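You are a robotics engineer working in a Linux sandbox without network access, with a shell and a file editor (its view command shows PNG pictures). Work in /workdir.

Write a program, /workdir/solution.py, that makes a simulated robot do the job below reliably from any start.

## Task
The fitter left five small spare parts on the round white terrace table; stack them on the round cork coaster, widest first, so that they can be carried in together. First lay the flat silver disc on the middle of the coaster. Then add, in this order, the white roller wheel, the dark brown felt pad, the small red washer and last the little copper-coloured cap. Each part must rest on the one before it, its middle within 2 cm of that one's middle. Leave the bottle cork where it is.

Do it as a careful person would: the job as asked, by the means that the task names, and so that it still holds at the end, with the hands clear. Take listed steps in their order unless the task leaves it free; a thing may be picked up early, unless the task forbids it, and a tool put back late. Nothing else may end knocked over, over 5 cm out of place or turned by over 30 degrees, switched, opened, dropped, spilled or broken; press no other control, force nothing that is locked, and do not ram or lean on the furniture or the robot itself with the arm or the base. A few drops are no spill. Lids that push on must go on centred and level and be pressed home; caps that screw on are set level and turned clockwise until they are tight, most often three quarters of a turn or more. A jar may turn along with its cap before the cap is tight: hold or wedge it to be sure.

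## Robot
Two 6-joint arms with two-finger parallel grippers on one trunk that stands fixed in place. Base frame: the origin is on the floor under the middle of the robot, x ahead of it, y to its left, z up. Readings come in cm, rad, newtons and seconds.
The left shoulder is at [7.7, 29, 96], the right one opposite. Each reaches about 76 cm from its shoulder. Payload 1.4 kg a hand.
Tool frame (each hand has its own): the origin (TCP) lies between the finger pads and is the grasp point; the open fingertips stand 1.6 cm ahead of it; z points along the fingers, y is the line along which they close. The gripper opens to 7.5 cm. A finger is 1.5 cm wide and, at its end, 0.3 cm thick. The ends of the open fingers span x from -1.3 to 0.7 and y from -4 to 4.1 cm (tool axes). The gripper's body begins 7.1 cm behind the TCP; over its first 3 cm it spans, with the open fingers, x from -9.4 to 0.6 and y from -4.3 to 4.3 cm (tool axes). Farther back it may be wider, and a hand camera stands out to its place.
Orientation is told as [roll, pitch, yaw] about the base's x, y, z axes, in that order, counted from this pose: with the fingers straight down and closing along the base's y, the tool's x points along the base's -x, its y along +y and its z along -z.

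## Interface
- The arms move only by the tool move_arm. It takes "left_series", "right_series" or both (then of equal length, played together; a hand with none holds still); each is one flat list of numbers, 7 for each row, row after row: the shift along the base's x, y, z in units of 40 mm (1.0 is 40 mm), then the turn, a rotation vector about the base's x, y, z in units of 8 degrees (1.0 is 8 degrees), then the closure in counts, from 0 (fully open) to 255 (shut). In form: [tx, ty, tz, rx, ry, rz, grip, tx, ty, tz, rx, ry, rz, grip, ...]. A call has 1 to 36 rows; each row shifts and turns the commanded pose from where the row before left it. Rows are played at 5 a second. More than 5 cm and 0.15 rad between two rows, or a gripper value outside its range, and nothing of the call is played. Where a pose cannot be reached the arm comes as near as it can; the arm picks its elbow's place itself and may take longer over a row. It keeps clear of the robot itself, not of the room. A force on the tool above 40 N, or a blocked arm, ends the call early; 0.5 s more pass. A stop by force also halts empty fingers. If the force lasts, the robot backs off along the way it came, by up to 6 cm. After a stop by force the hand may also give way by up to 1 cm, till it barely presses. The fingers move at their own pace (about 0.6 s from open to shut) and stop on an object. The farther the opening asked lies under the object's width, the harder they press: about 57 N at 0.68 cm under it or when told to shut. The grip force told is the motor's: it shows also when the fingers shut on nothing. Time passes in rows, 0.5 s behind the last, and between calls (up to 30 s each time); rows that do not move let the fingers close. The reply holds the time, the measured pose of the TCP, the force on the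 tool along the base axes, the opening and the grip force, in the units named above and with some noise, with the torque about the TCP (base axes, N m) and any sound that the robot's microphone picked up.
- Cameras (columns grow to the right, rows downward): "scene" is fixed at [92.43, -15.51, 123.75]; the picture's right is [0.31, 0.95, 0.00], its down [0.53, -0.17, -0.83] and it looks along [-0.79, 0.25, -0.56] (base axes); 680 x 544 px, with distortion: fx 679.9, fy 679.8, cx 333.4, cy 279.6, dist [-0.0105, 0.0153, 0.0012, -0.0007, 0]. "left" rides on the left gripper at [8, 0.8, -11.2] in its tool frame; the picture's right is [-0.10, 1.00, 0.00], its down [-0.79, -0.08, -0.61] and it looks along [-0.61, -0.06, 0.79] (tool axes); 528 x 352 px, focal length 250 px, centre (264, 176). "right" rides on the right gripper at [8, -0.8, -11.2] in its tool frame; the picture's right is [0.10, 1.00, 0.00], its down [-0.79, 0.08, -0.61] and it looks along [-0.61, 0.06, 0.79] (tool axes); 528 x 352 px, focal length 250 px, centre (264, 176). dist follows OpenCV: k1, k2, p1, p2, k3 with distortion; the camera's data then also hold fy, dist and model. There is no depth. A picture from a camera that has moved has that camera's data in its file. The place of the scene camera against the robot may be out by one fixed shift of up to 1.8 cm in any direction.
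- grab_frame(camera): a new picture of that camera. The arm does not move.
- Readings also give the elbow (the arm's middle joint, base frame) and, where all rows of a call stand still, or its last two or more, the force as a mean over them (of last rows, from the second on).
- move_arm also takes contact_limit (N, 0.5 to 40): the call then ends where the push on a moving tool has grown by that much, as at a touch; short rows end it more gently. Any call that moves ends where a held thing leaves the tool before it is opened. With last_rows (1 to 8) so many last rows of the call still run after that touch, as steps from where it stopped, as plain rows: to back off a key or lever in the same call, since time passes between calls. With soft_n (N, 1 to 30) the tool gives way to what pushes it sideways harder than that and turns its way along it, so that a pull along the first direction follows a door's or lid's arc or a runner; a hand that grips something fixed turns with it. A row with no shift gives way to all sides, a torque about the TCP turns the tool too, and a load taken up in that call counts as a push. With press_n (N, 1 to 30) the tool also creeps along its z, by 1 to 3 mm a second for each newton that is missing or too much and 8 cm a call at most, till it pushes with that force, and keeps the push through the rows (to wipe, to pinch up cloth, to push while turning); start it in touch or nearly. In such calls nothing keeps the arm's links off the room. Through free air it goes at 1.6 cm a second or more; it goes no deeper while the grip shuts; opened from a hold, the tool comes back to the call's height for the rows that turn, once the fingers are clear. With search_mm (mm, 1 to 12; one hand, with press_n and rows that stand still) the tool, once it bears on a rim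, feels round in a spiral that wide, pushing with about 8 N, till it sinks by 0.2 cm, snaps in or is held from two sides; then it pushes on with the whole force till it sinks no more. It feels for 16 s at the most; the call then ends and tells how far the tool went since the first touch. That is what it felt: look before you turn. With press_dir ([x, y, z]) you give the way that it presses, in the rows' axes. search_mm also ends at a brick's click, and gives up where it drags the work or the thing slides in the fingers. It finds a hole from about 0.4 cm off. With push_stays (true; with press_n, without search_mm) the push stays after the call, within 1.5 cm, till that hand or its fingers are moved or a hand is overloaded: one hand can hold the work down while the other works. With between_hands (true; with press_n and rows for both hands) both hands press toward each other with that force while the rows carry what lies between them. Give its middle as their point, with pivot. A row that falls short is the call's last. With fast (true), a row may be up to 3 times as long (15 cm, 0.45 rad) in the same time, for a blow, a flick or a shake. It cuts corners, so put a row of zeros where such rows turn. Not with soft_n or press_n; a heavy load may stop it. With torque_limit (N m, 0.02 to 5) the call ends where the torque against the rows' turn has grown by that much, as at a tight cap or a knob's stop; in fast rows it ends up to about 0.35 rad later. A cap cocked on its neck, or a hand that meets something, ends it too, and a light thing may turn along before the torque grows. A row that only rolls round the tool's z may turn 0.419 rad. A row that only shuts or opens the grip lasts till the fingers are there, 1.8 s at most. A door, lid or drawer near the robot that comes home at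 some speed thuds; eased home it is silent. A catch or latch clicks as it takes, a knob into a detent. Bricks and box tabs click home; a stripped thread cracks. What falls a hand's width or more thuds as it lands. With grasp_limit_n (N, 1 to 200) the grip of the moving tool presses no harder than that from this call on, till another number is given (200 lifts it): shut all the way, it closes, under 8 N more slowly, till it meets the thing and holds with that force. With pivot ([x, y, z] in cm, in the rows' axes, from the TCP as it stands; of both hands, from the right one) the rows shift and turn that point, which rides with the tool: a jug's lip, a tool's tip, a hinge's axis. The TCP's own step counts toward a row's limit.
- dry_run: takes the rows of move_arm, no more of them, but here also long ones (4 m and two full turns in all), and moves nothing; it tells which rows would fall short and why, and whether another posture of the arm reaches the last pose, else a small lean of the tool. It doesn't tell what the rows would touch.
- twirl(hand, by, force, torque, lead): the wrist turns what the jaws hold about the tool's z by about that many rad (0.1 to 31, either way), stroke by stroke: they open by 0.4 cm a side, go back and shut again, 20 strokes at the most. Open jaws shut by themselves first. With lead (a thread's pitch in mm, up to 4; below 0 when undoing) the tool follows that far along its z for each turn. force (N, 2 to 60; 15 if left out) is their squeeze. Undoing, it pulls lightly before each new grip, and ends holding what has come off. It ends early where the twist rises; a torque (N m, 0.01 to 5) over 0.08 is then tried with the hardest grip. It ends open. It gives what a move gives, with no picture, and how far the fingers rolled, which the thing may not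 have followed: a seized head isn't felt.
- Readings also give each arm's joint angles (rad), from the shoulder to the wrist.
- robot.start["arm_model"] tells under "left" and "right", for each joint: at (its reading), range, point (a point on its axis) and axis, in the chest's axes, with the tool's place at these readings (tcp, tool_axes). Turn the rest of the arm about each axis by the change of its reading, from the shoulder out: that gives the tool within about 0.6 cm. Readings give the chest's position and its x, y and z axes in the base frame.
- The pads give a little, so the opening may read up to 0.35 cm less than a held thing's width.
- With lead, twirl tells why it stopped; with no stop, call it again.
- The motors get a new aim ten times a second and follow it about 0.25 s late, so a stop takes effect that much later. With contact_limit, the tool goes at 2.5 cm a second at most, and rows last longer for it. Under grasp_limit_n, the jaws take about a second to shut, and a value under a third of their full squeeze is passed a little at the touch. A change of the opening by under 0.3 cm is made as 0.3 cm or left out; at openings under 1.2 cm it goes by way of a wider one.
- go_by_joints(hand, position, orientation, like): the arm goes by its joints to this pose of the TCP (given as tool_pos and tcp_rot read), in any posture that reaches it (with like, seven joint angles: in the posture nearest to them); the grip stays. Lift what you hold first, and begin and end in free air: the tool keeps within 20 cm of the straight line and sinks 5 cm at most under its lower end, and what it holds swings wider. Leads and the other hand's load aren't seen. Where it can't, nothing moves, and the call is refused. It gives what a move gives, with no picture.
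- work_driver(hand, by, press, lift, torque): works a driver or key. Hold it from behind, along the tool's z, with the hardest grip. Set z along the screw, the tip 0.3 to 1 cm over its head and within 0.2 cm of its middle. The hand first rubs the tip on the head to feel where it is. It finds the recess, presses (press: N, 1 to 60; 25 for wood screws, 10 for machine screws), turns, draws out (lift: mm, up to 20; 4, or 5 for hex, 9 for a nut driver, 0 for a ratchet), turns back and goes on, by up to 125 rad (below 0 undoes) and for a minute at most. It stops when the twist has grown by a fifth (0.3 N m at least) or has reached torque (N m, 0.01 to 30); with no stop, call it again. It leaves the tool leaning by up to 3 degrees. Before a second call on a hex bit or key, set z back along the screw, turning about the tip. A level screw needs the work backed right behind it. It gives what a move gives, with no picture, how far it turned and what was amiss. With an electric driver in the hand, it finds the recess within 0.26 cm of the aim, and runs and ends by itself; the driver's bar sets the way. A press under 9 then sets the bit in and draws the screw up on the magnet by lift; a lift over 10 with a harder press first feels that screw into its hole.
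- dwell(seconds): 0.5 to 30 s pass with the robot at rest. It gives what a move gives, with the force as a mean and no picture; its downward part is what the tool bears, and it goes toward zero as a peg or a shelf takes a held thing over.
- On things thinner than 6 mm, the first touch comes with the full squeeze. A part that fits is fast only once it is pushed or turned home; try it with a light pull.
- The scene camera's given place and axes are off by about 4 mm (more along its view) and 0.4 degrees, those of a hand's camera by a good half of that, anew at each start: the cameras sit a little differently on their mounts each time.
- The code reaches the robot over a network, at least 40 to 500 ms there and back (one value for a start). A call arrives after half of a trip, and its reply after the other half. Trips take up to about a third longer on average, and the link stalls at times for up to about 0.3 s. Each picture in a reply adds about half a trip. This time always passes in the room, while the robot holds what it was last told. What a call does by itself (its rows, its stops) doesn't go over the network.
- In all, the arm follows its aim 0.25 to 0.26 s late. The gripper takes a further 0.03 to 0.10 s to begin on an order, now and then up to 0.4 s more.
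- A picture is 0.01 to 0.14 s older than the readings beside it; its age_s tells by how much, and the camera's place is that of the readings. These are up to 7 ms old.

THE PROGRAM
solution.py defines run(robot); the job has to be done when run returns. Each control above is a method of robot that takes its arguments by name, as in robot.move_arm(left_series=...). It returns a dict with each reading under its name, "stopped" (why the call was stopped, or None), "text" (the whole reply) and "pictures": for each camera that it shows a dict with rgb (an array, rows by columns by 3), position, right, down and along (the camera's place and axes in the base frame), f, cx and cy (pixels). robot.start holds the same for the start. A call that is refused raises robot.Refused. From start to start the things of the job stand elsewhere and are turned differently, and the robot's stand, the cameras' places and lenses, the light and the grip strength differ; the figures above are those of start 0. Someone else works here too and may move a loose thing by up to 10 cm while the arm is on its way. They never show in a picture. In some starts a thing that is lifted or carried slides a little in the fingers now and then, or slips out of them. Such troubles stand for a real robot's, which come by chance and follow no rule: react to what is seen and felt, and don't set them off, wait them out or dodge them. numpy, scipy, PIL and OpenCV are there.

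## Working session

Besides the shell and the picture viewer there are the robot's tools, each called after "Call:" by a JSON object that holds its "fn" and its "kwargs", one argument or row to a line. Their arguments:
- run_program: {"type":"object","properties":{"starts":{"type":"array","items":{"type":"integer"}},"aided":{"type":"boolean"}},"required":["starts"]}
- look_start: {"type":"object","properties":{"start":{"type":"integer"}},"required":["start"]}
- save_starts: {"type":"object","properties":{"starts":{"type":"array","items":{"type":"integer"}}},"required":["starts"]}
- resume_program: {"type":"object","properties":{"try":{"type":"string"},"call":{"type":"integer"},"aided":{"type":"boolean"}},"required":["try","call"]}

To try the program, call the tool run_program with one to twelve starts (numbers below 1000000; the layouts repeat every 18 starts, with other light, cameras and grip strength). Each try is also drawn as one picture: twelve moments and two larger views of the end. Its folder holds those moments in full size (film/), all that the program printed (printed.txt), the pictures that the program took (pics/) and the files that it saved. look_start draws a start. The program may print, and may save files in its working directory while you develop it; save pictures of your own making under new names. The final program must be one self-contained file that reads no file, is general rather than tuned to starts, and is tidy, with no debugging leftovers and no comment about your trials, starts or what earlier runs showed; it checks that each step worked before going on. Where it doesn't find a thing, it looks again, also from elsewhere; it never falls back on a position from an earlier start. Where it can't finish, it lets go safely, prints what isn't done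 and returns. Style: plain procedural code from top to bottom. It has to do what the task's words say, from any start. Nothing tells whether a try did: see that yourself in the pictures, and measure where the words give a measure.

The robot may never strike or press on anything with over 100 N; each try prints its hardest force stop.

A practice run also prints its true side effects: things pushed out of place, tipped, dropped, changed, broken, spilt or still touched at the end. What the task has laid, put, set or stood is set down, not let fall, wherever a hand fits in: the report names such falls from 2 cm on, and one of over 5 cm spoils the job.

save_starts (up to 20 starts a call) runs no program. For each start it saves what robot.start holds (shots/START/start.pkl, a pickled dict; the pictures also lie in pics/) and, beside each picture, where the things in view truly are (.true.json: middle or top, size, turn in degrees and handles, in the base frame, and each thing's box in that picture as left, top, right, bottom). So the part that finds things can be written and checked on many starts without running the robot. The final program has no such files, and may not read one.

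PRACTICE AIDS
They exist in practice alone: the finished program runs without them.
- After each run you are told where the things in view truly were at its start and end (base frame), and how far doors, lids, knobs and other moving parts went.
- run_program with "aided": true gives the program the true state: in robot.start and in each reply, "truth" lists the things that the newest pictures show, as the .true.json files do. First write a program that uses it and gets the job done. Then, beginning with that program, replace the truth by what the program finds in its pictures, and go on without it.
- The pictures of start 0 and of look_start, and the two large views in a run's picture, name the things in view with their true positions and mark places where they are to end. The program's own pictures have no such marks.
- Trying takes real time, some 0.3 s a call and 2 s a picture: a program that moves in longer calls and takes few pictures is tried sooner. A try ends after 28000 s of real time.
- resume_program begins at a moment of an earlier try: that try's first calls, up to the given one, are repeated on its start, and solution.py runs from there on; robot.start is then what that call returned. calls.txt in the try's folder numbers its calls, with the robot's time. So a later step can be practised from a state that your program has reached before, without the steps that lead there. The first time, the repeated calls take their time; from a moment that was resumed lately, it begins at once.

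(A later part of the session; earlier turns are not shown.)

```bash
cd /workdir; cat src/p3_track.py src/p4_motion.py src/p5_plan.py
```

```text
# ---------------------------------------------------------------- finding and following the things

def others(world, name):
    """Everything else that is known, as (name, place of its foot)."""
    things = [(other, foot(world, other)) for other in world['known'] if other != name]
    if world['held'] and world['held']['name'] != name:
        things.append((world['held']['name'], held_place(world, world['held'])))
    return things


def doubt(world, view, name):
    """How unsure a thing's place is in this view: across its level, and in height."""
    place = foot(world, name)
    slopes = shift_slopes(world, view, name, np.tile(place, (3, 1)), np.eye(3))
    slopes[:2] -= np.outer((view['eye'] - place)[:2] / (view['eye'] - place)[2], slopes[2])
    cov = slopes @ world['cov'] @ slopes.T
    return np.sqrt(np.linalg.eigvalsh(cov[:2, :2])[-1]), np.sqrt(cov[2, 2])


def trial_lifts(view, name, place, spread):
    """Heights to try, so close that the outline changes by about a pixel from one to the next."""
    to_eye = view['eye'] - place
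    step = 1.2 * to_eye[2] * length(to_eye) / view['focal'][0] / SHAPES[name][0]
    count = min(int(2 * spread / step + 0.5), 4)
    return np.arange(-count, count + 1) * step


def in_plain_view(world, view, name):
    place = foot(world, name)
    points = place + outline(view, name, place)[0]
    free = sample(view['edge'], project(view, points))[:, 2] * ~hidden(view, points, others(world, name))
    return free.mean() > 0.8 and length(place - view['eye']) < view['focal'][0] / 6


def track(world, view):
    """Update the filter with the known things that show where they should; returns their names."""
    before = world['x'].copy(), world['cov'].copy()

    def misfit(sightings, left_out=None):
        world['x'], world['cov'] = before[0].copy(), before[1].copy()
        return absorb(world, view, {name: edges for name, edges in sightings.items() if name != left_out})

    for _ in range(2):
        sightings = {}
        for name in world['known']:
            across, upward = doubt(world, view, name)
            place, blockers = foot(world, name), others(world, name)
            score, place = best_fit(view, name, place, min(3 * across + 0.3, 4.0), trial_lifts(view, name, place, upward), blockers)
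            edges = find_edges(view, name, place, blockers) if score > least_score(name) else [[]]
            if len(edges[0]) >= 12:
                sightings[name] = edges
        while (cost := misfit(sightings)) > 30:
            worst = min(sightings, key=lambda name: misfit(sightings, name))
            del sightings[worst]
    return set(sightings)


def least_score(name):
    """The white roller on the white table shows the least of its outline."""
    return 0.42 if name == 'roller' else 0.55


def resting_place(world, view, name, place):
    """Where along this line of sight a thing would lie: on the stack, on the coaster or on the table."""
    for other, base in sorted(others(world, name), key=lambda thing: -thing[1][2]):
        top = base[2] + SHAPES[other][1]
        there = place + (view['eye'] - place) * (top - place[2]) / (view['eye'] - place)[2]
        if name != 'coaster' and other in world['stack'] and length((there - base)[:2]) < SHAPES[other][0]:
            return there
    return place


def has_its_colour(world, view, name, place):
    radius, height, hole = SHAPES[name]
    top = ring_colour(view, place + height * UP, hole + np.array([0.35, 0.65]) * (radius - hole))
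    if name != 'coaster' and length((place - foot(world, 'coaster'))[:2]) < SHAPES['coaster'][0] + radius / 2:
        place, radius = foot(world, 'coaster'), SHAPES['coaster'][0]
    ground = ring_colour(view, place, [radius + 0.6, radius + 1.2])
    ratios = np.log(top + 8) - np.log(ground + 8)
    tint = np.array([ratios[0] - ratios[1], ratios[1] - ratios[2], ratios.mean()])
    on_table = ground.max() > 55 and -0.7 < np.log((ground[0] + 8) / (ground[2] + 8)) < 0.35
    return on_table and np.all(tint > COLOURS[name][0]) and np.all(tint < COLOURS[name][1])


def candidates(world, view, name):
    """Fits of a thing anywhere on the table that the view shows, as (score, name, place)."""
    found = []
    first = 'coaster' not in world['known']
    for x in np.arange(15.0, 80.0, 5.0):
        for y in np.arange(-45.0, 46.0, 5.0):
            middle = np.array([x, y, table_height(world)])
            pixel = project(view, middle)
            if np.abs(pixel - view['centre']).max() > 400 or length(middle - view['eye']) > view['focal'][0] / 5:
                continue
            if not first and length(middle - foot(world, 'coaster')) > 36:
                continue
            score, place = best_fit(view, name, middle, 2.5, trial_lifts(view, name, middle, 2.0 if first else 0.0))
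            if score > least_score(name):
                place = resting_place(world, view, name, place)
                empty = any(name == other and length(place - spot) < 1.5 for other, spot in world['empty'])
                if not empty and has_its_colour(world, view, name, place):
                    found.append((score, name, place))
    return found


def overlaps(world, view, name, place, other):
    """Whether a fit at this place covers, in the picture, another thing that it does not lie on."""
    base = foot(world, other)
    if base[2] + SHAPES[other][1] < place[2] + 0.1 or other == 'coaster':
        return False
    return (hidden(view, np.array([place + 0.5 * SHAPES[name][1] * UP]), [(other, base)])[0]
            or hidden(view, np.array([base + 0.5 * SHAPES[other][1] * UP]), [(name, place)])[0])


def discover(world, view, missing, wanted):
    """Search the whole view for the missing things, the best fits first; a weak fit counts only for a wanted one."""
    found = sorted((fit for name in missing for fit in candidates(world, view, name)), key=lambda fit: -fit[0])
    sightings = {}
    for score, name, place in found:
        if name in view['seen'] or score < (least_score(name) if name in wanted else 0.72):
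            continue
        edges = find_edges(view, name, place, [(other, foot(world, other)) for other in view['seen']])
        if len(edges[0]) >= 12 and not any(overlaps(world, view, name, place, other) for other in view['seen']):
            remember(world, name, place, 5.0)
            view['seen'].add(name)
            sightings[name] = edges
    absorb(world, view, sightings)


def look(robot, world, camera, *wanted):
    """Take a picture and bring the filter up to date; returns the view, which names what was seen."""
    view = make_view(world, camera, robot.grab_frame(camera=camera)['pictures'][camera])
    if camera != 'scene' and world['arms'][camera]['opening'] > FULL_OPENING - 0.1:
        measure_fingertips(world['arms'][camera], view)
    view['seen'] = track(world, view)
    held = world['held'] and world['held']['name']
    missing = [name for name in SHAPES if name not in [*view['seen'], *world['stack'][1:], held]
               and (name in wanted or name not in world['known'] or in_plain_view(world, view, name))]
    if 'coaster' in missing:
        missing.remove('coaster')
        discover(world, view, ['coaster'], wanted)
        for name in world['stack'][1:]:
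            if length((foot(world, name) - foot(world, 'coaster'))[:2]) > 2 and name not in view['seen']:
                remember(world, name, np.r_[foot(world, 'coaster')[:2], foot(world, name)[2]], 0.5)
    if 'coaster' in world['known']:
        discover(world, view, missing, wanted)
    return view


# ---------------------------------------------------------------- moving

def note(world, reply):
    for hand, arm in world['arms'].items():
        arm.update(pos=np.array(reply[hand + '_tool_pos']), rot=orientation(reply[hand + '_tcp_rot']),
                   joints=np.array(reply[hand + '_joint angles'])[JOINTS], opening=reply[hand + '_gripper_width'])


def tool_pose(world, hand):
    """Where the tool truly is."""
    arm = world['arms'][hand]
    pos, rot = corrected(world, arm['pos'], arm['rot'], error_map(world, hand, arm['pos'], arm['rot'], arm['joints']))
    return pos + rot @ arm.get('tip_shift', np.zeros(3)), rot


def reading_for(world, hand, pos, rot):
    """The reading at which the tool truly has this pose."""
    arm = world['arms'][hand]
    read_pos, read_rot = pos, rot
    for _ in range(2):
        error = error_map(world, hand, read_pos, read_rot, inverse(arm, read_pos, read_rot)[0]) @ world['x']
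        read_rot = rot @ turn(-error[3:])
        read_pos = pos - rot @ arm.get('tip_shift', np.zeros(3)) - read_rot @ error[:3]
    return read_pos, read_rot


def play(robot, world, hand, steps, **options):
    """Play steps (shift and turn) with the hand's present grip, and let the arm come to rest."""
    rows = [[*step[:3] / 4, *np.degrees(step[3:]) / 8, world['arms'][hand]['grip']] for step in [*steps, np.zeros(6)]]
    for first in range(0, len(rows), 36):
        reply = robot.move_arm(**{hand + '_series': np.ravel(rows[first:first + 36]).tolist()}, **options)
        note(world, reply)
        if reply['stopped']:
            raise Setback(f"the {hand} arm was stopped: {reply['stopped']}")


def eased(way, pace):
    """A shift and turn as steps of about this pace (cm a row), with a soft start and end."""
    shares = np.linspace(0, 1, int(max(length(way[:3]), length(way[3:]) / 0.03) / pace) + 3)
    return list(np.outer(np.diff(shares ** 2 * (3 - 2 * shares)), way))


def move(robot, world, hand, poses, pace=3.0):
    """Go through these true poses on straight lines."""
    arm = world['arms'][hand]
    pos, rot, steps = arm['pos'], arm['rot'], []
    for pose in poses:
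        to_pos, to_rot = reading_for(world, hand, *pose)
        steps += eased(np.r_[to_pos - pos, turn_vector(to_rot @ rot.T)], pace)
        pos, rot = to_pos, to_rot
    play(robot, world, hand, steps)


def lift(robot, world, hand, height):
    """Rise straight up.  The shoulder's friction is taken up first, or the fingertips would start off backward."""
    pos, _, points, axes = forward(world['arms'][hand], world['arms'][hand]['joints'])
    slack = np.r_[np.cross(axes[1], pos - points[1]), axes[1]]
    play(robot, world, hand, [slack * np.sign(slack[2]) * SHOULDER_SLACK] + eased(np.r_[height * UP, 0, 0, 0], 1.0))


def set_opening(world, hand, opening):
    """Set the opening that the hand's next rows ask for."""
    world['arms'][hand]['grip'] = float(np.clip(255 * (1 - opening / FULL_OPENING), 0, 255))


def bearing(world, hand, place):
    """The direction from the arm's foot to a place."""
    way = place - world['arms'][hand]['points'][0]
    return np.arctan2(way[1], way[0])


def leaning(heading, tilt):
    """The tool with its fingers tilted forward, toward the heading, and closing level."""
    return orientation([0, -tilt, heading])


def travel(robot, world, hand, pos, rot):
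    """Rise above everything on the table, if need be, and go to this pose."""
    now, now_rot = tool_pose(world, hand)
    rise = table_height(world) + TRAVEL_HEIGHT - now[2]
    move(robot, world, hand, [(now + rise * UP, now_rot)] * int(rise > 0.5) + [(pos, rot)])
    world['arms'][hand]['parked'] = False


def park(robot, world, hand):
    arm = world['arms'][hand]
    if not arm['parked']:
        pos = arm['points'][0] * [1, 1, 0] + [19, 10 if hand == 'left' else -10, 102]
        travel(robot, world, hand, pos, leaning(bearing(world, hand, pos), 0))
        arm['parked'] = True


# ---------------------------------------------------------------- planning a grasp

def held_place(world, grasp):
    """Where the foot of the grasped part is, or would be, with the hand as it stands."""
    pos, rot = tool_pose(world, grasp['hand'])
    return pos + rot @ grasp['point']


def pose_at(grasp, place):
    """The tool's pose that has the grasped part's foot at this place."""
    rot = leaning(grasp['heading'], grasp['tilt'])
    return place - rot @ grasp['point'], rot


def grasp_point(name, tilt):
    """A part's foot in the tool frame: thin parts lie level with the fingertips, and all on the fingers' middle line."""
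    height = SHAPES[name][1]
    under_tips = 0.3 if height > 1 else 0.0
    ahead = 0.33 * np.cos(tilt) + (0.7 * (height - under_tips) - 0.33 * np.sin(tilt)) * np.tan(0.3 - tilt)
    return np.array([0.65, 0, 1.6]) + leaning(0, tilt).T @ [ahead, 0, -under_tips]


def clearance(world, name, pos, rot, opening):
    """The least gap between the fingers or the hand's camera and the things that stand higher than the part's foot."""
    finger = np.array([[0.5, 0.1, 1.3], [0, 0.1, 1.3], [-1.3, 0.2, -0.3], [0.5, 0.6, -0.3], [-2.8, 0.4, -2.3], [0.5, 1.1, -2.3]])
    finger[:, 1] += opening / 2
    points = pos + np.vstack([finger, finger * [1, -1, 1], [8.6, 0, -12]]) @ rot.T
    radii = np.r_[[0.3] * 12, 2.3]
    gaps = [5.0]
    for other, base in others(world, name):
        radius, height, _ = SHAPES[other]
        if base[2] + height > foot(world, name)[2] + 0.1:
            beside = np.linalg.norm((points - base)[:, :2], axis=1) - radius
            gaps.append(np.min(np.maximum(beside, points[:, 2] - base[2] - height) - radii))
    return min(gaps)


def strain(world, hand, pos, rot):
    """A cost for a tool pose that grows as the elbow straightens."""
    joints, reached = inverse(world['arms'][hand], *reading_for(world, hand, pos, rot))
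    return 0.5 * max(0.0, 1.1 - joints[2]) if reached else np.inf


def choose_grasp(world, name):
    """The hand, heading and tilt that reach both the part and the stack, as upright and as clear of other things as may be."""
    place, goal = foot(world, name), top_of(world, world['stack'][-1])
    options = []
    for hand in HANDS:
        for swing in np.radians([0, 15, -15, 30, -30, 45, -45, 60, -60, 80, -80]):
            for tilt in np.radians(np.arange(0, 52, 3)):
                grasp = {'name': name, 'hand': hand, 'tilt': tilt, 'heading': bearing(world, hand, place) + swing,
                         'point': grasp_point(name, tilt), 'opening': 2 * SHAPES[name][0] + 1.7}
                gap = clearance(world, name, *pose_at(grasp, place), grasp['opening'])
                options.append((tilt ** 2 + 0.2 * swing ** 2 + max(0.0, 0.8 - gap) + 0.02 * world['arms'][hand]['parked'], grasp))
    best, least = None, np.inf
    at_goal = {}
    for cost, grasp in sorted(options, key=lambda option: option[0]):
        hand, tilt = grasp['hand'], grasp['tilt']
        if (hand, tilt) not in at_goal and cost < least:
            at_goal[hand, tilt] = strain(world, hand, *pose_at(dict(grasp, heading=bearing(world, hand, goal)), goal))
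        if cost < least and cost + at_goal[hand, tilt] < least:
            cost += max(at_goal[hand, tilt], strain(world, hand, *pose_at(grasp, place)))
            if cost < least:
                best, least = grasp, cost
    if best is None:
        raise Setback(f'the {name} is out of reach')
    return best
```

```bash
cd /workdir; cat src/p6_job.py dev/wrap.py
```

```text
# ---------------------------------------------------------------- the steps of the job

def look_from_above(robot, world, hand, spot, *wanted):
    """Look at the table from high over a spot, with the other arm out of the way; returns what was seen."""
    park(robot, world, HANDS[hand == 'left'])
    arm_foot, heading = world['arms'][hand]['points'][0][:2], bearing(world, hand, spot)
    away = np.clip(length(spot[:2] - arm_foot) - 6, 25, 44)
    pos = np.r_[arm_foot + away * np.array([np.cos(heading), np.sin(heading)]), table_height(world) + 16]
    set_opening(world, hand, FULL_OPENING)
    travel(robot, world, hand, pos, leaning(heading, 0.1))
    return look(robot, world, hand, *wanted)['seen']


def find(robot, world, *names):
    """Look for things with the scene camera, and then with the hands from one viewpoint after another."""
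    if set(names) <= set(world['known']):
        return
    for hand in HANDS:
        park(robot, world, hand)
    look(robot, world, 'scene', *names)
    for hand, side in (('right', -1), ('left', 1)):
        for x, y in ((42, 0), (55, 15), (42, 28), (28, 12)):
            if not set(names) <= set(world['known']):
                look_from_above(robot, world, hand, np.array([x, side * y, 0.0]), *names)
    for name in names:
        if name not in world['known']:
            world['empty'].clear()
            raise Setback(f'the {name} is not to be seen')


def off_centre(world, name, below):
    """How far a part lies off the middle of another's top; endless if it is not at that height."""
    miss = foot(world, name) - top_of(world, below)
    return length(miss[:2]) if abs(miss[2]) < 0.25 else np.inf


def check_part(robot, world, grasp):
    """Look at the loose part close up; it has to be about where it was thought to be."""
    name = grasp['name']
    expected = foot(world, name)
    if name not in look(robot, world, grasp['hand'], name)['seen']:
        world['empty'].append((name, expected))
        forget(world, name)
        raise Setback(f'the {name} is not where it was')
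    if length(foot(world, name) - expected) > 1.5:
        raise Setback(f'the {name} has moved')


def holds(world, grasp):
    return abs(world['arms'][grasp['hand']]['opening'] - 2 * SHAPES[grasp['name']][0] + 0.1) < 0.45


def check_hold(robot, world, grasp, *wanted):
    """Look at the held part and note if it has slid in the fingers; returns what else was seen."""
    name = grasp['name']
    if not holds(world, grasp):
        raise Setback(f'the {name} has slipped out')
    view = look(robot, world, grasp['hand'], *wanted)
    expected = held_place(world, grasp)
    near, far = best_fit(view, name, expected, 0.15), best_fit(view, name, expected, 1.0)
    score, place = far if far[0] > near[0] + 0.2 else near
    if score > 0.5:
        sight = (expected - view['eye']) / length(expected - view['eye'])
        slide = place - expected - sight * (sight @ (place - expected))
        grasp['point'] = grasp['point'] + tool_pose(world, grasp['hand'])[1].T @ slide
    return view['seen']


def aim(world, grasp):
    """Where the grasp's point is bound for: the loose part, the top of the stack, or back where the part lay."""
    if not world['held']:
        return foot(world, grasp['name'])
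    return top_of(world, grasp['onto']) if grasp['onto'] else grasp['origin']


def aim_miss(world, grasp):
    """How far the grasp's point is beside its aim, and how far above it."""
    miss = held_place(world, grasp) - aim(world, grasp)
    return length(miss[:2]), miss[2]


def step_to(robot, world, grasp, gap):
    """Move the grasp's point to this height over its aim; returns whether the tool failed to sink as asked."""
    before = aim_miss(world, grasp)[1]
    move(robot, world, grasp['hand'], [pose_at(grasp, aim(world, grasp) + gap * UP)], pace=1.0)
    return before - gap > 0.15 and before - aim_miss(world, grasp)[1] < 0.07


def close_in(robot, world, grasp, last_gap):
    """Come down on the aim in ever shorter steps, with a look at every second, and no lower than the aim is good for."""
    check = check_hold if world['held'] else check_part
    stalled = False
    for step in range(16):
        beside, gap = aim_miss(world, grasp)
        if beside < 0.22 + 0.01 * step and (gap < last_gap + 0.1 or stalled and gap < last_gap + 0.3):
            return
        stalled = step_to(robot, world, grasp, max(last_gap, 0.5 * gap - 0.05, min(beside, 0.8) * (beside > 0.25)))
        if step % 2:
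            check(robot, world, grasp)
    raise Setback(f"the hand does not come to rest where the {grasp['name']} is to be held")


def approach(robot, world, name):
    """Choose a grasp and bring its hand over the part.  A hand's first looks teach the filter its errors."""
    grasp = choose_grasp(world, name)
    while 'pictured_joints' not in world['arms'][grasp['hand']]:
        look_from_above(robot, world, grasp['hand'], foot(world, 'coaster'))
        look_from_above(robot, world, grasp['hand'], foot(world, name), name)
        grasp = choose_grasp(world, name)
    park(robot, world, HANDS[grasp['hand'] == 'left'])
    set_opening(world, grasp['hand'], FULL_OPENING)
    travel(robot, world, grasp['hand'], *pose_at(grasp, foot(world, name) + 6 * UP))
    check_part(robot, world, grasp)
    return grasp


def pick(robot, world, grasp):
    """Take the part by its rim; round a thin one the fingertips first go down till they touch."""
    name, hand = grasp['name'], grasp['hand']
    set_opening(world, hand, grasp['opening'])
    step_to(robot, world, grasp, 2.2)
    check_part(robot, world, grasp)
    by_touch = SHAPES[name][1] < 1 and foot(world, name)[2] < table_height(world) + 0.6
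    close_in(robot, world, grasp, 0.2 if by_touch else 0.03)
    for _ in range(3 * by_touch):
        if step_to(robot, world, grasp, min(aim_miss(world, grasp)[1] - 0.2, -0.1)) and aim_miss(world, grasp)[1] < 0.2:
            break
    check_part(robot, world, grasp)
    if aim_miss(world, grasp)[0] > 0.4:
        raise Setback(f'the {name} is not between the fingertips')
    grasp['origin'] = foot(world, name)
    miss = (grasp['origin'] - held_place(world, grasp)) * [1, 1, not by_touch]
    grasp['point'] = grasp['point'] + tool_pose(world, hand)[1].T @ miss * [1, 0, 1]
    set_opening(world, hand, 0)
    play(robot, world, hand, [np.zeros(6)] * 5, grasp_limit_n=GRIP_FORCE)
    if not holds(world, grasp):
        let_go(robot, world, grasp)
        raise Setback(f'the fingers missed the {name}')
    world['held'] = grasp
    forget(world, name)
    lift(robot, world, hand, 1.6)
    check_hold(robot, world, grasp)


def carry(robot, world, grasp, onto):
    """Carry the held part, no higher than need be, to just over a thing's top or, with none, over where it lay."""
    hand = grasp['hand']
    grasp['onto'] = onto
    start, end = held_place(world, grasp), aim(world, grasp) + 1.3 * UP
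    path = np.linspace(start[:2], end[:2], 30)
    for other, base in others(world, grasp['name']):
        if np.linalg.norm(path - base[:2], axis=1).min() < SHAPES[other][0] + 5:
            end[2] = max(end[2], base[2] + SHAPES[other][1] + 1.3)
    risen = pose_at(grasp, np.r_[start[:2], max(start[2], end[2] - 0.3)])
    grasp['heading'] = bearing(world, hand, end) if onto else grasp['heading']
    move(robot, world, hand, [risen, pose_at(grasp, end)], pace=2.0)


def bring_over_stack(robot, world, grasp):
    """Carry the held part over the stack, whose top has to be seen there; one that is gone counts as not stacked."""
    below = world['stack'][-1]
    for _ in range(3):
        carry(robot, world, grasp, below)
        seen = below in check_hold(robot, world, grasp, 'coaster') or below in look(robot, world, 'scene', 'coaster')['seen']
        if seen and aim_miss(world, grasp)[0] < 1.5:
            return
        if not seen:
            lift(robot, world, grasp['hand'], 1.0)
            if below not in check_hold(robot, world, grasp, 'coaster'):
                break
    forget(world, below)
    if below != 'coaster':
        world['stack'].pop()
    raise Setback(f'the {below} is not where it was')


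def let_go(robot, world, grasp):
    """Open the fingers just clear of the part and lift the hand."""
    set_opening(world, grasp['hand'], 2 * SHAPES[grasp['name']][0] + 1.0)
    play(robot, world, grasp['hand'], [np.zeros(6)] * 2)
    world['held'] = None
    lift(robot, world, grasp['hand'], 3.0)


def set_down(robot, world, grasp):
    """Lower the held part onto its aim, let go, and see where it has come to lie."""
    close_in(robot, world, grasp, 0.08)
    place = np.r_[held_place(world, grasp)[:2], aim(world, grasp)[2]]
    let_go(robot, world, grasp)
    remember(world, grasp['name'], place, 0.25)
    for name in world['stack'][1:]:
        loosen(world, name, [0.15, 0.15])
    check_part(robot, world, grasp)


def clear_hands(robot, world):
    """After a setback: lay back a part that is still held, and lift a hand that is low."""
    grasp = world['held']
    if grasp and holds(world, grasp):
        carry(robot, world, grasp, None)
        set_down(robot, world, grasp)
    world['held'] = None
    for hand in HANDS:
        if tool_pose(world, hand)[0][2] < table_height(world) + 4:
            lift(robot, world, hand, 3.0)


def stack_next(robot, world):
    name, below = ORDER[len(world['stack']) - 1], world['stack'][-1]
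    find(robot, world, 'coaster', name)
    grasp = approach(robot, world, name)
    if off_centre(world, name, below) > MOST_OFF_CENTRE:
        pick(robot, world, grasp)
        bring_over_stack(robot, world, grasp)
        set_down(robot, world, grasp)
    if off_centre(world, name, below) > MOST_OFF_CENTRE:
        raise Setback(f'the {name} does not lie on the middle of the {below}')
    world['stack'].append(name)


def check_stack(robot, world):
    """With the hands clear, the stack's top has to show in its place."""
    top = world['stack'][-1]
    for hand in HANDS:
        park(robot, world, hand)
    if top in look(robot, world, 'scene')['seen']:
        return
    hand = HANDS[int(foot(world, top)[1] < 0)]
    if top not in look_from_above(robot, world, hand, foot(world, top)):
        forget(world, world['stack'].pop())
        raise Setback(f'the {top} is no longer on the stack')


def run(robot):
    world = make_world(robot.start)
    note(world, robot.start)
    for _ in range(ATTEMPTS):
        try:
            clear_hands(robot, world)
            while len(world['stack']) <= len(ORDER):
                stack_next(robot, world)
            check_stack(robot, world)
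            break
        except (Setback, robot.Refused) as setback:
            print('Setback:', setback)
    try:
        clear_hands(robot, world)
        for hand in HANDS:
            park(robot, world, hand)
    except (Setback, robot.Refused) as setback:
        print('The hands are not clear:', setback)
    left = ORDER[len(world['stack']) - 1:]
    print('Not stacked: ' + ', '.join(left) if left else 'All five parts are stacked on the coaster.')


# ======== DEV RECORDER ========
import pickle as _pk, time as _tm
_LOG = []
_W = {}
_NAMES = {'shower screen': 'disc', 'cork coaster': 'coaster', 'door roller': 'roller', 'felt pad': 'pad', 'tap washer': 'washer', 'pipe cap': 'cap', 'cork': 'cork'}
np.set_printoptions(precision=2, suppress=True, linewidth=220)


_TXT = []
_print = print
def print(*a):
    _TXT.append(' '.join(map(str, a)))


class _Rec:
    def __init__(s, robot):
        s.robot, s.start, s.Refused, s.n, s.t = robot, robot.start, robot.Refused, 0, 0

    def __getattr__(s, name):
        f = getattr(s.robot, name)

        def call(**k):
            r = f(**k)
            s.n += 1
            s.t = r.get('time', s.t)
            _LOG.append((name, k, r))
            if r.get('stopped'):
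                print('   STOP #%d' % s.n, r['stopped'])
            return r
        return call


def _state(world, hand):
    pos, rot = tool_pose(world, hand)
    tip = pos + rot @ [0.65, 0, 1.6]
    arm = world['arms'][hand]
    r = [x[2] for x in _LOG if x[0] == 'move_arm'][-1]
    return 'tip %s h %.2f roll %.1f tilt %.1f | read z %.2f w %.2f F %s g %.0f' % (tip[:2], tip[2] - table_height(world), np.degrees(rot[2, 1]), np.degrees(-rot[2, 0]), arm['pos'][2], arm['opening'], np.round(r[hand + '_ft_force']), r[hand + '_gripper_force'])


def _miss(world, g):
    tgt = top_of(world, world['stack'][-1]) if world['held'] and g.get('onto', 1) else g['origin'] if world['held'] else foot(world, g['name'])
    across = tool_pose(world, g['hand'])[1][:, 1]
    m = tgt - held_place(world, g)
    return np.array([m @ np.cross(across, UP), m @ across, m[2]])


_play = play
def play(robot, world, hand, steps, **o):
    p0 = world['arms'][hand]['pos'].copy()
    try:
        _play(robot, world, hand, steps, **o)
    finally:
        g = _W.get('grasp'); txt = ''
        if g and g['hand'] == hand:
            m = _miss(world, g)
            if np.abs(m).max() < 8: txt = ' miss %s' % m[:3]
        print('#%d %.0fs %s cmd %s got %s %s%s' % (robot.n, robot.t, hand[0], np.sum(steps, 0)[:3], world['arms'][hand]['pos'] - p0, _state(world, hand), txt))


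_look = look
def look(robot, world, camera, *wanted):
    t = _tm.process_time()
    v = _look(robot, world, camera, *wanted)
    txt = ' '.join('%s%s %.2f' % ('' if n in v['seen'] else '-', n, best_fit(v, n, foot(world, n), 0.1, (0.,), others(world, n))[0]) for n in world['known'] if n in v['seen'] or in_plain_view(world, v, n))
    g = _W.get('grasp')
    if g and g['hand'] == camera:
        txt += ' | h %.2f roll %.1f miss %s' % ((tool_pose(world, camera)[0] + tool_pose(world, camera)[1] @ [0.65, 0, 1.6])[2] - table_height(world), np.degrees(tool_pose(world, camera)[1][2, 1]), _miss(world, g))
        if world['held']:
            e = held_place(world, g); sc, pl = best_fit(v, g['name'], e, 0.9)
            txt += ' held %.2f %s near %.2f' % (sc, pl - e, best_fit(v, g['name'], e, 0.15)[0])
            if length(pl - e) > 0.3 or sc < 0.6: print('#%d SLID? %s %.2f %s near %.2f' % (robot.n, g['name'], sc, pl - e, best_fit(v, g['name'], e, 0.15)[0]))
    print('#%d   look %s z %.2f %s (%.1fs)' % (robot.n, camera, table_height(world), txt, _tm.process_time() - t))
    places = {n: foot(world, n) for n in world['known']}
    if world['held']: places[world['held']['name']] = held_place(world, world['held'])
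    im = v['rgb'].copy()
    _LOG.append(('view', {'camera': camera, 'n': robot.n, 'eye': v['eye'], 'axes': v['axes'], 'focal': v['focal'], 'centre': v['centre'], 'places': places, 'seen': set(v['seen'])}, None))
    return v


_choose = choose_grasp
def choose_grasp(world, name):
    t = _tm.process_time()
    g = _W['grasp'] = _choose(world, name)
    print('== %s: %s tilt %.0f swing %.0f at %s level %.2f tip_shift %s (%.1fs)' % (name, g['hand'], np.degrees(g['tilt']), np.degrees(g['heading'] - bearing(world, g['hand'], foot(world, name))), foot(world, name), foot(world, name)[2] - table_height(world), world['arms'][g['hand']].get('tip_shift'), _tm.process_time() - t))
    return g


_next = stack_next
def stack_next(robot, world):
    _W['world'] = world
    _next(robot, world)
    st = world['stack']
    print('** stacked', ' '.join('%s %s' % (b, foot(world, b) - top_of(world, a)) for a, b in zip(st, st[1:])))


_run = run
def run(robot):
    try:
        _run(_Rec(robot))
    finally:
        _print('\n'.join(l for l in _TXT if l.startswith(('Setback', 'The hands', 'Not st', 'All f', '   STOP')) or 'SLID' in l)[-1500:])
        _print([l for l in _TXT if l.startswith('**')][-1:])
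        open('trace.txt', 'w').write('\n'.join(_TXT))
        _pk.dump({'start': robot.start, 'log': _LOG}, open('log.pkl', 'wb'))
```

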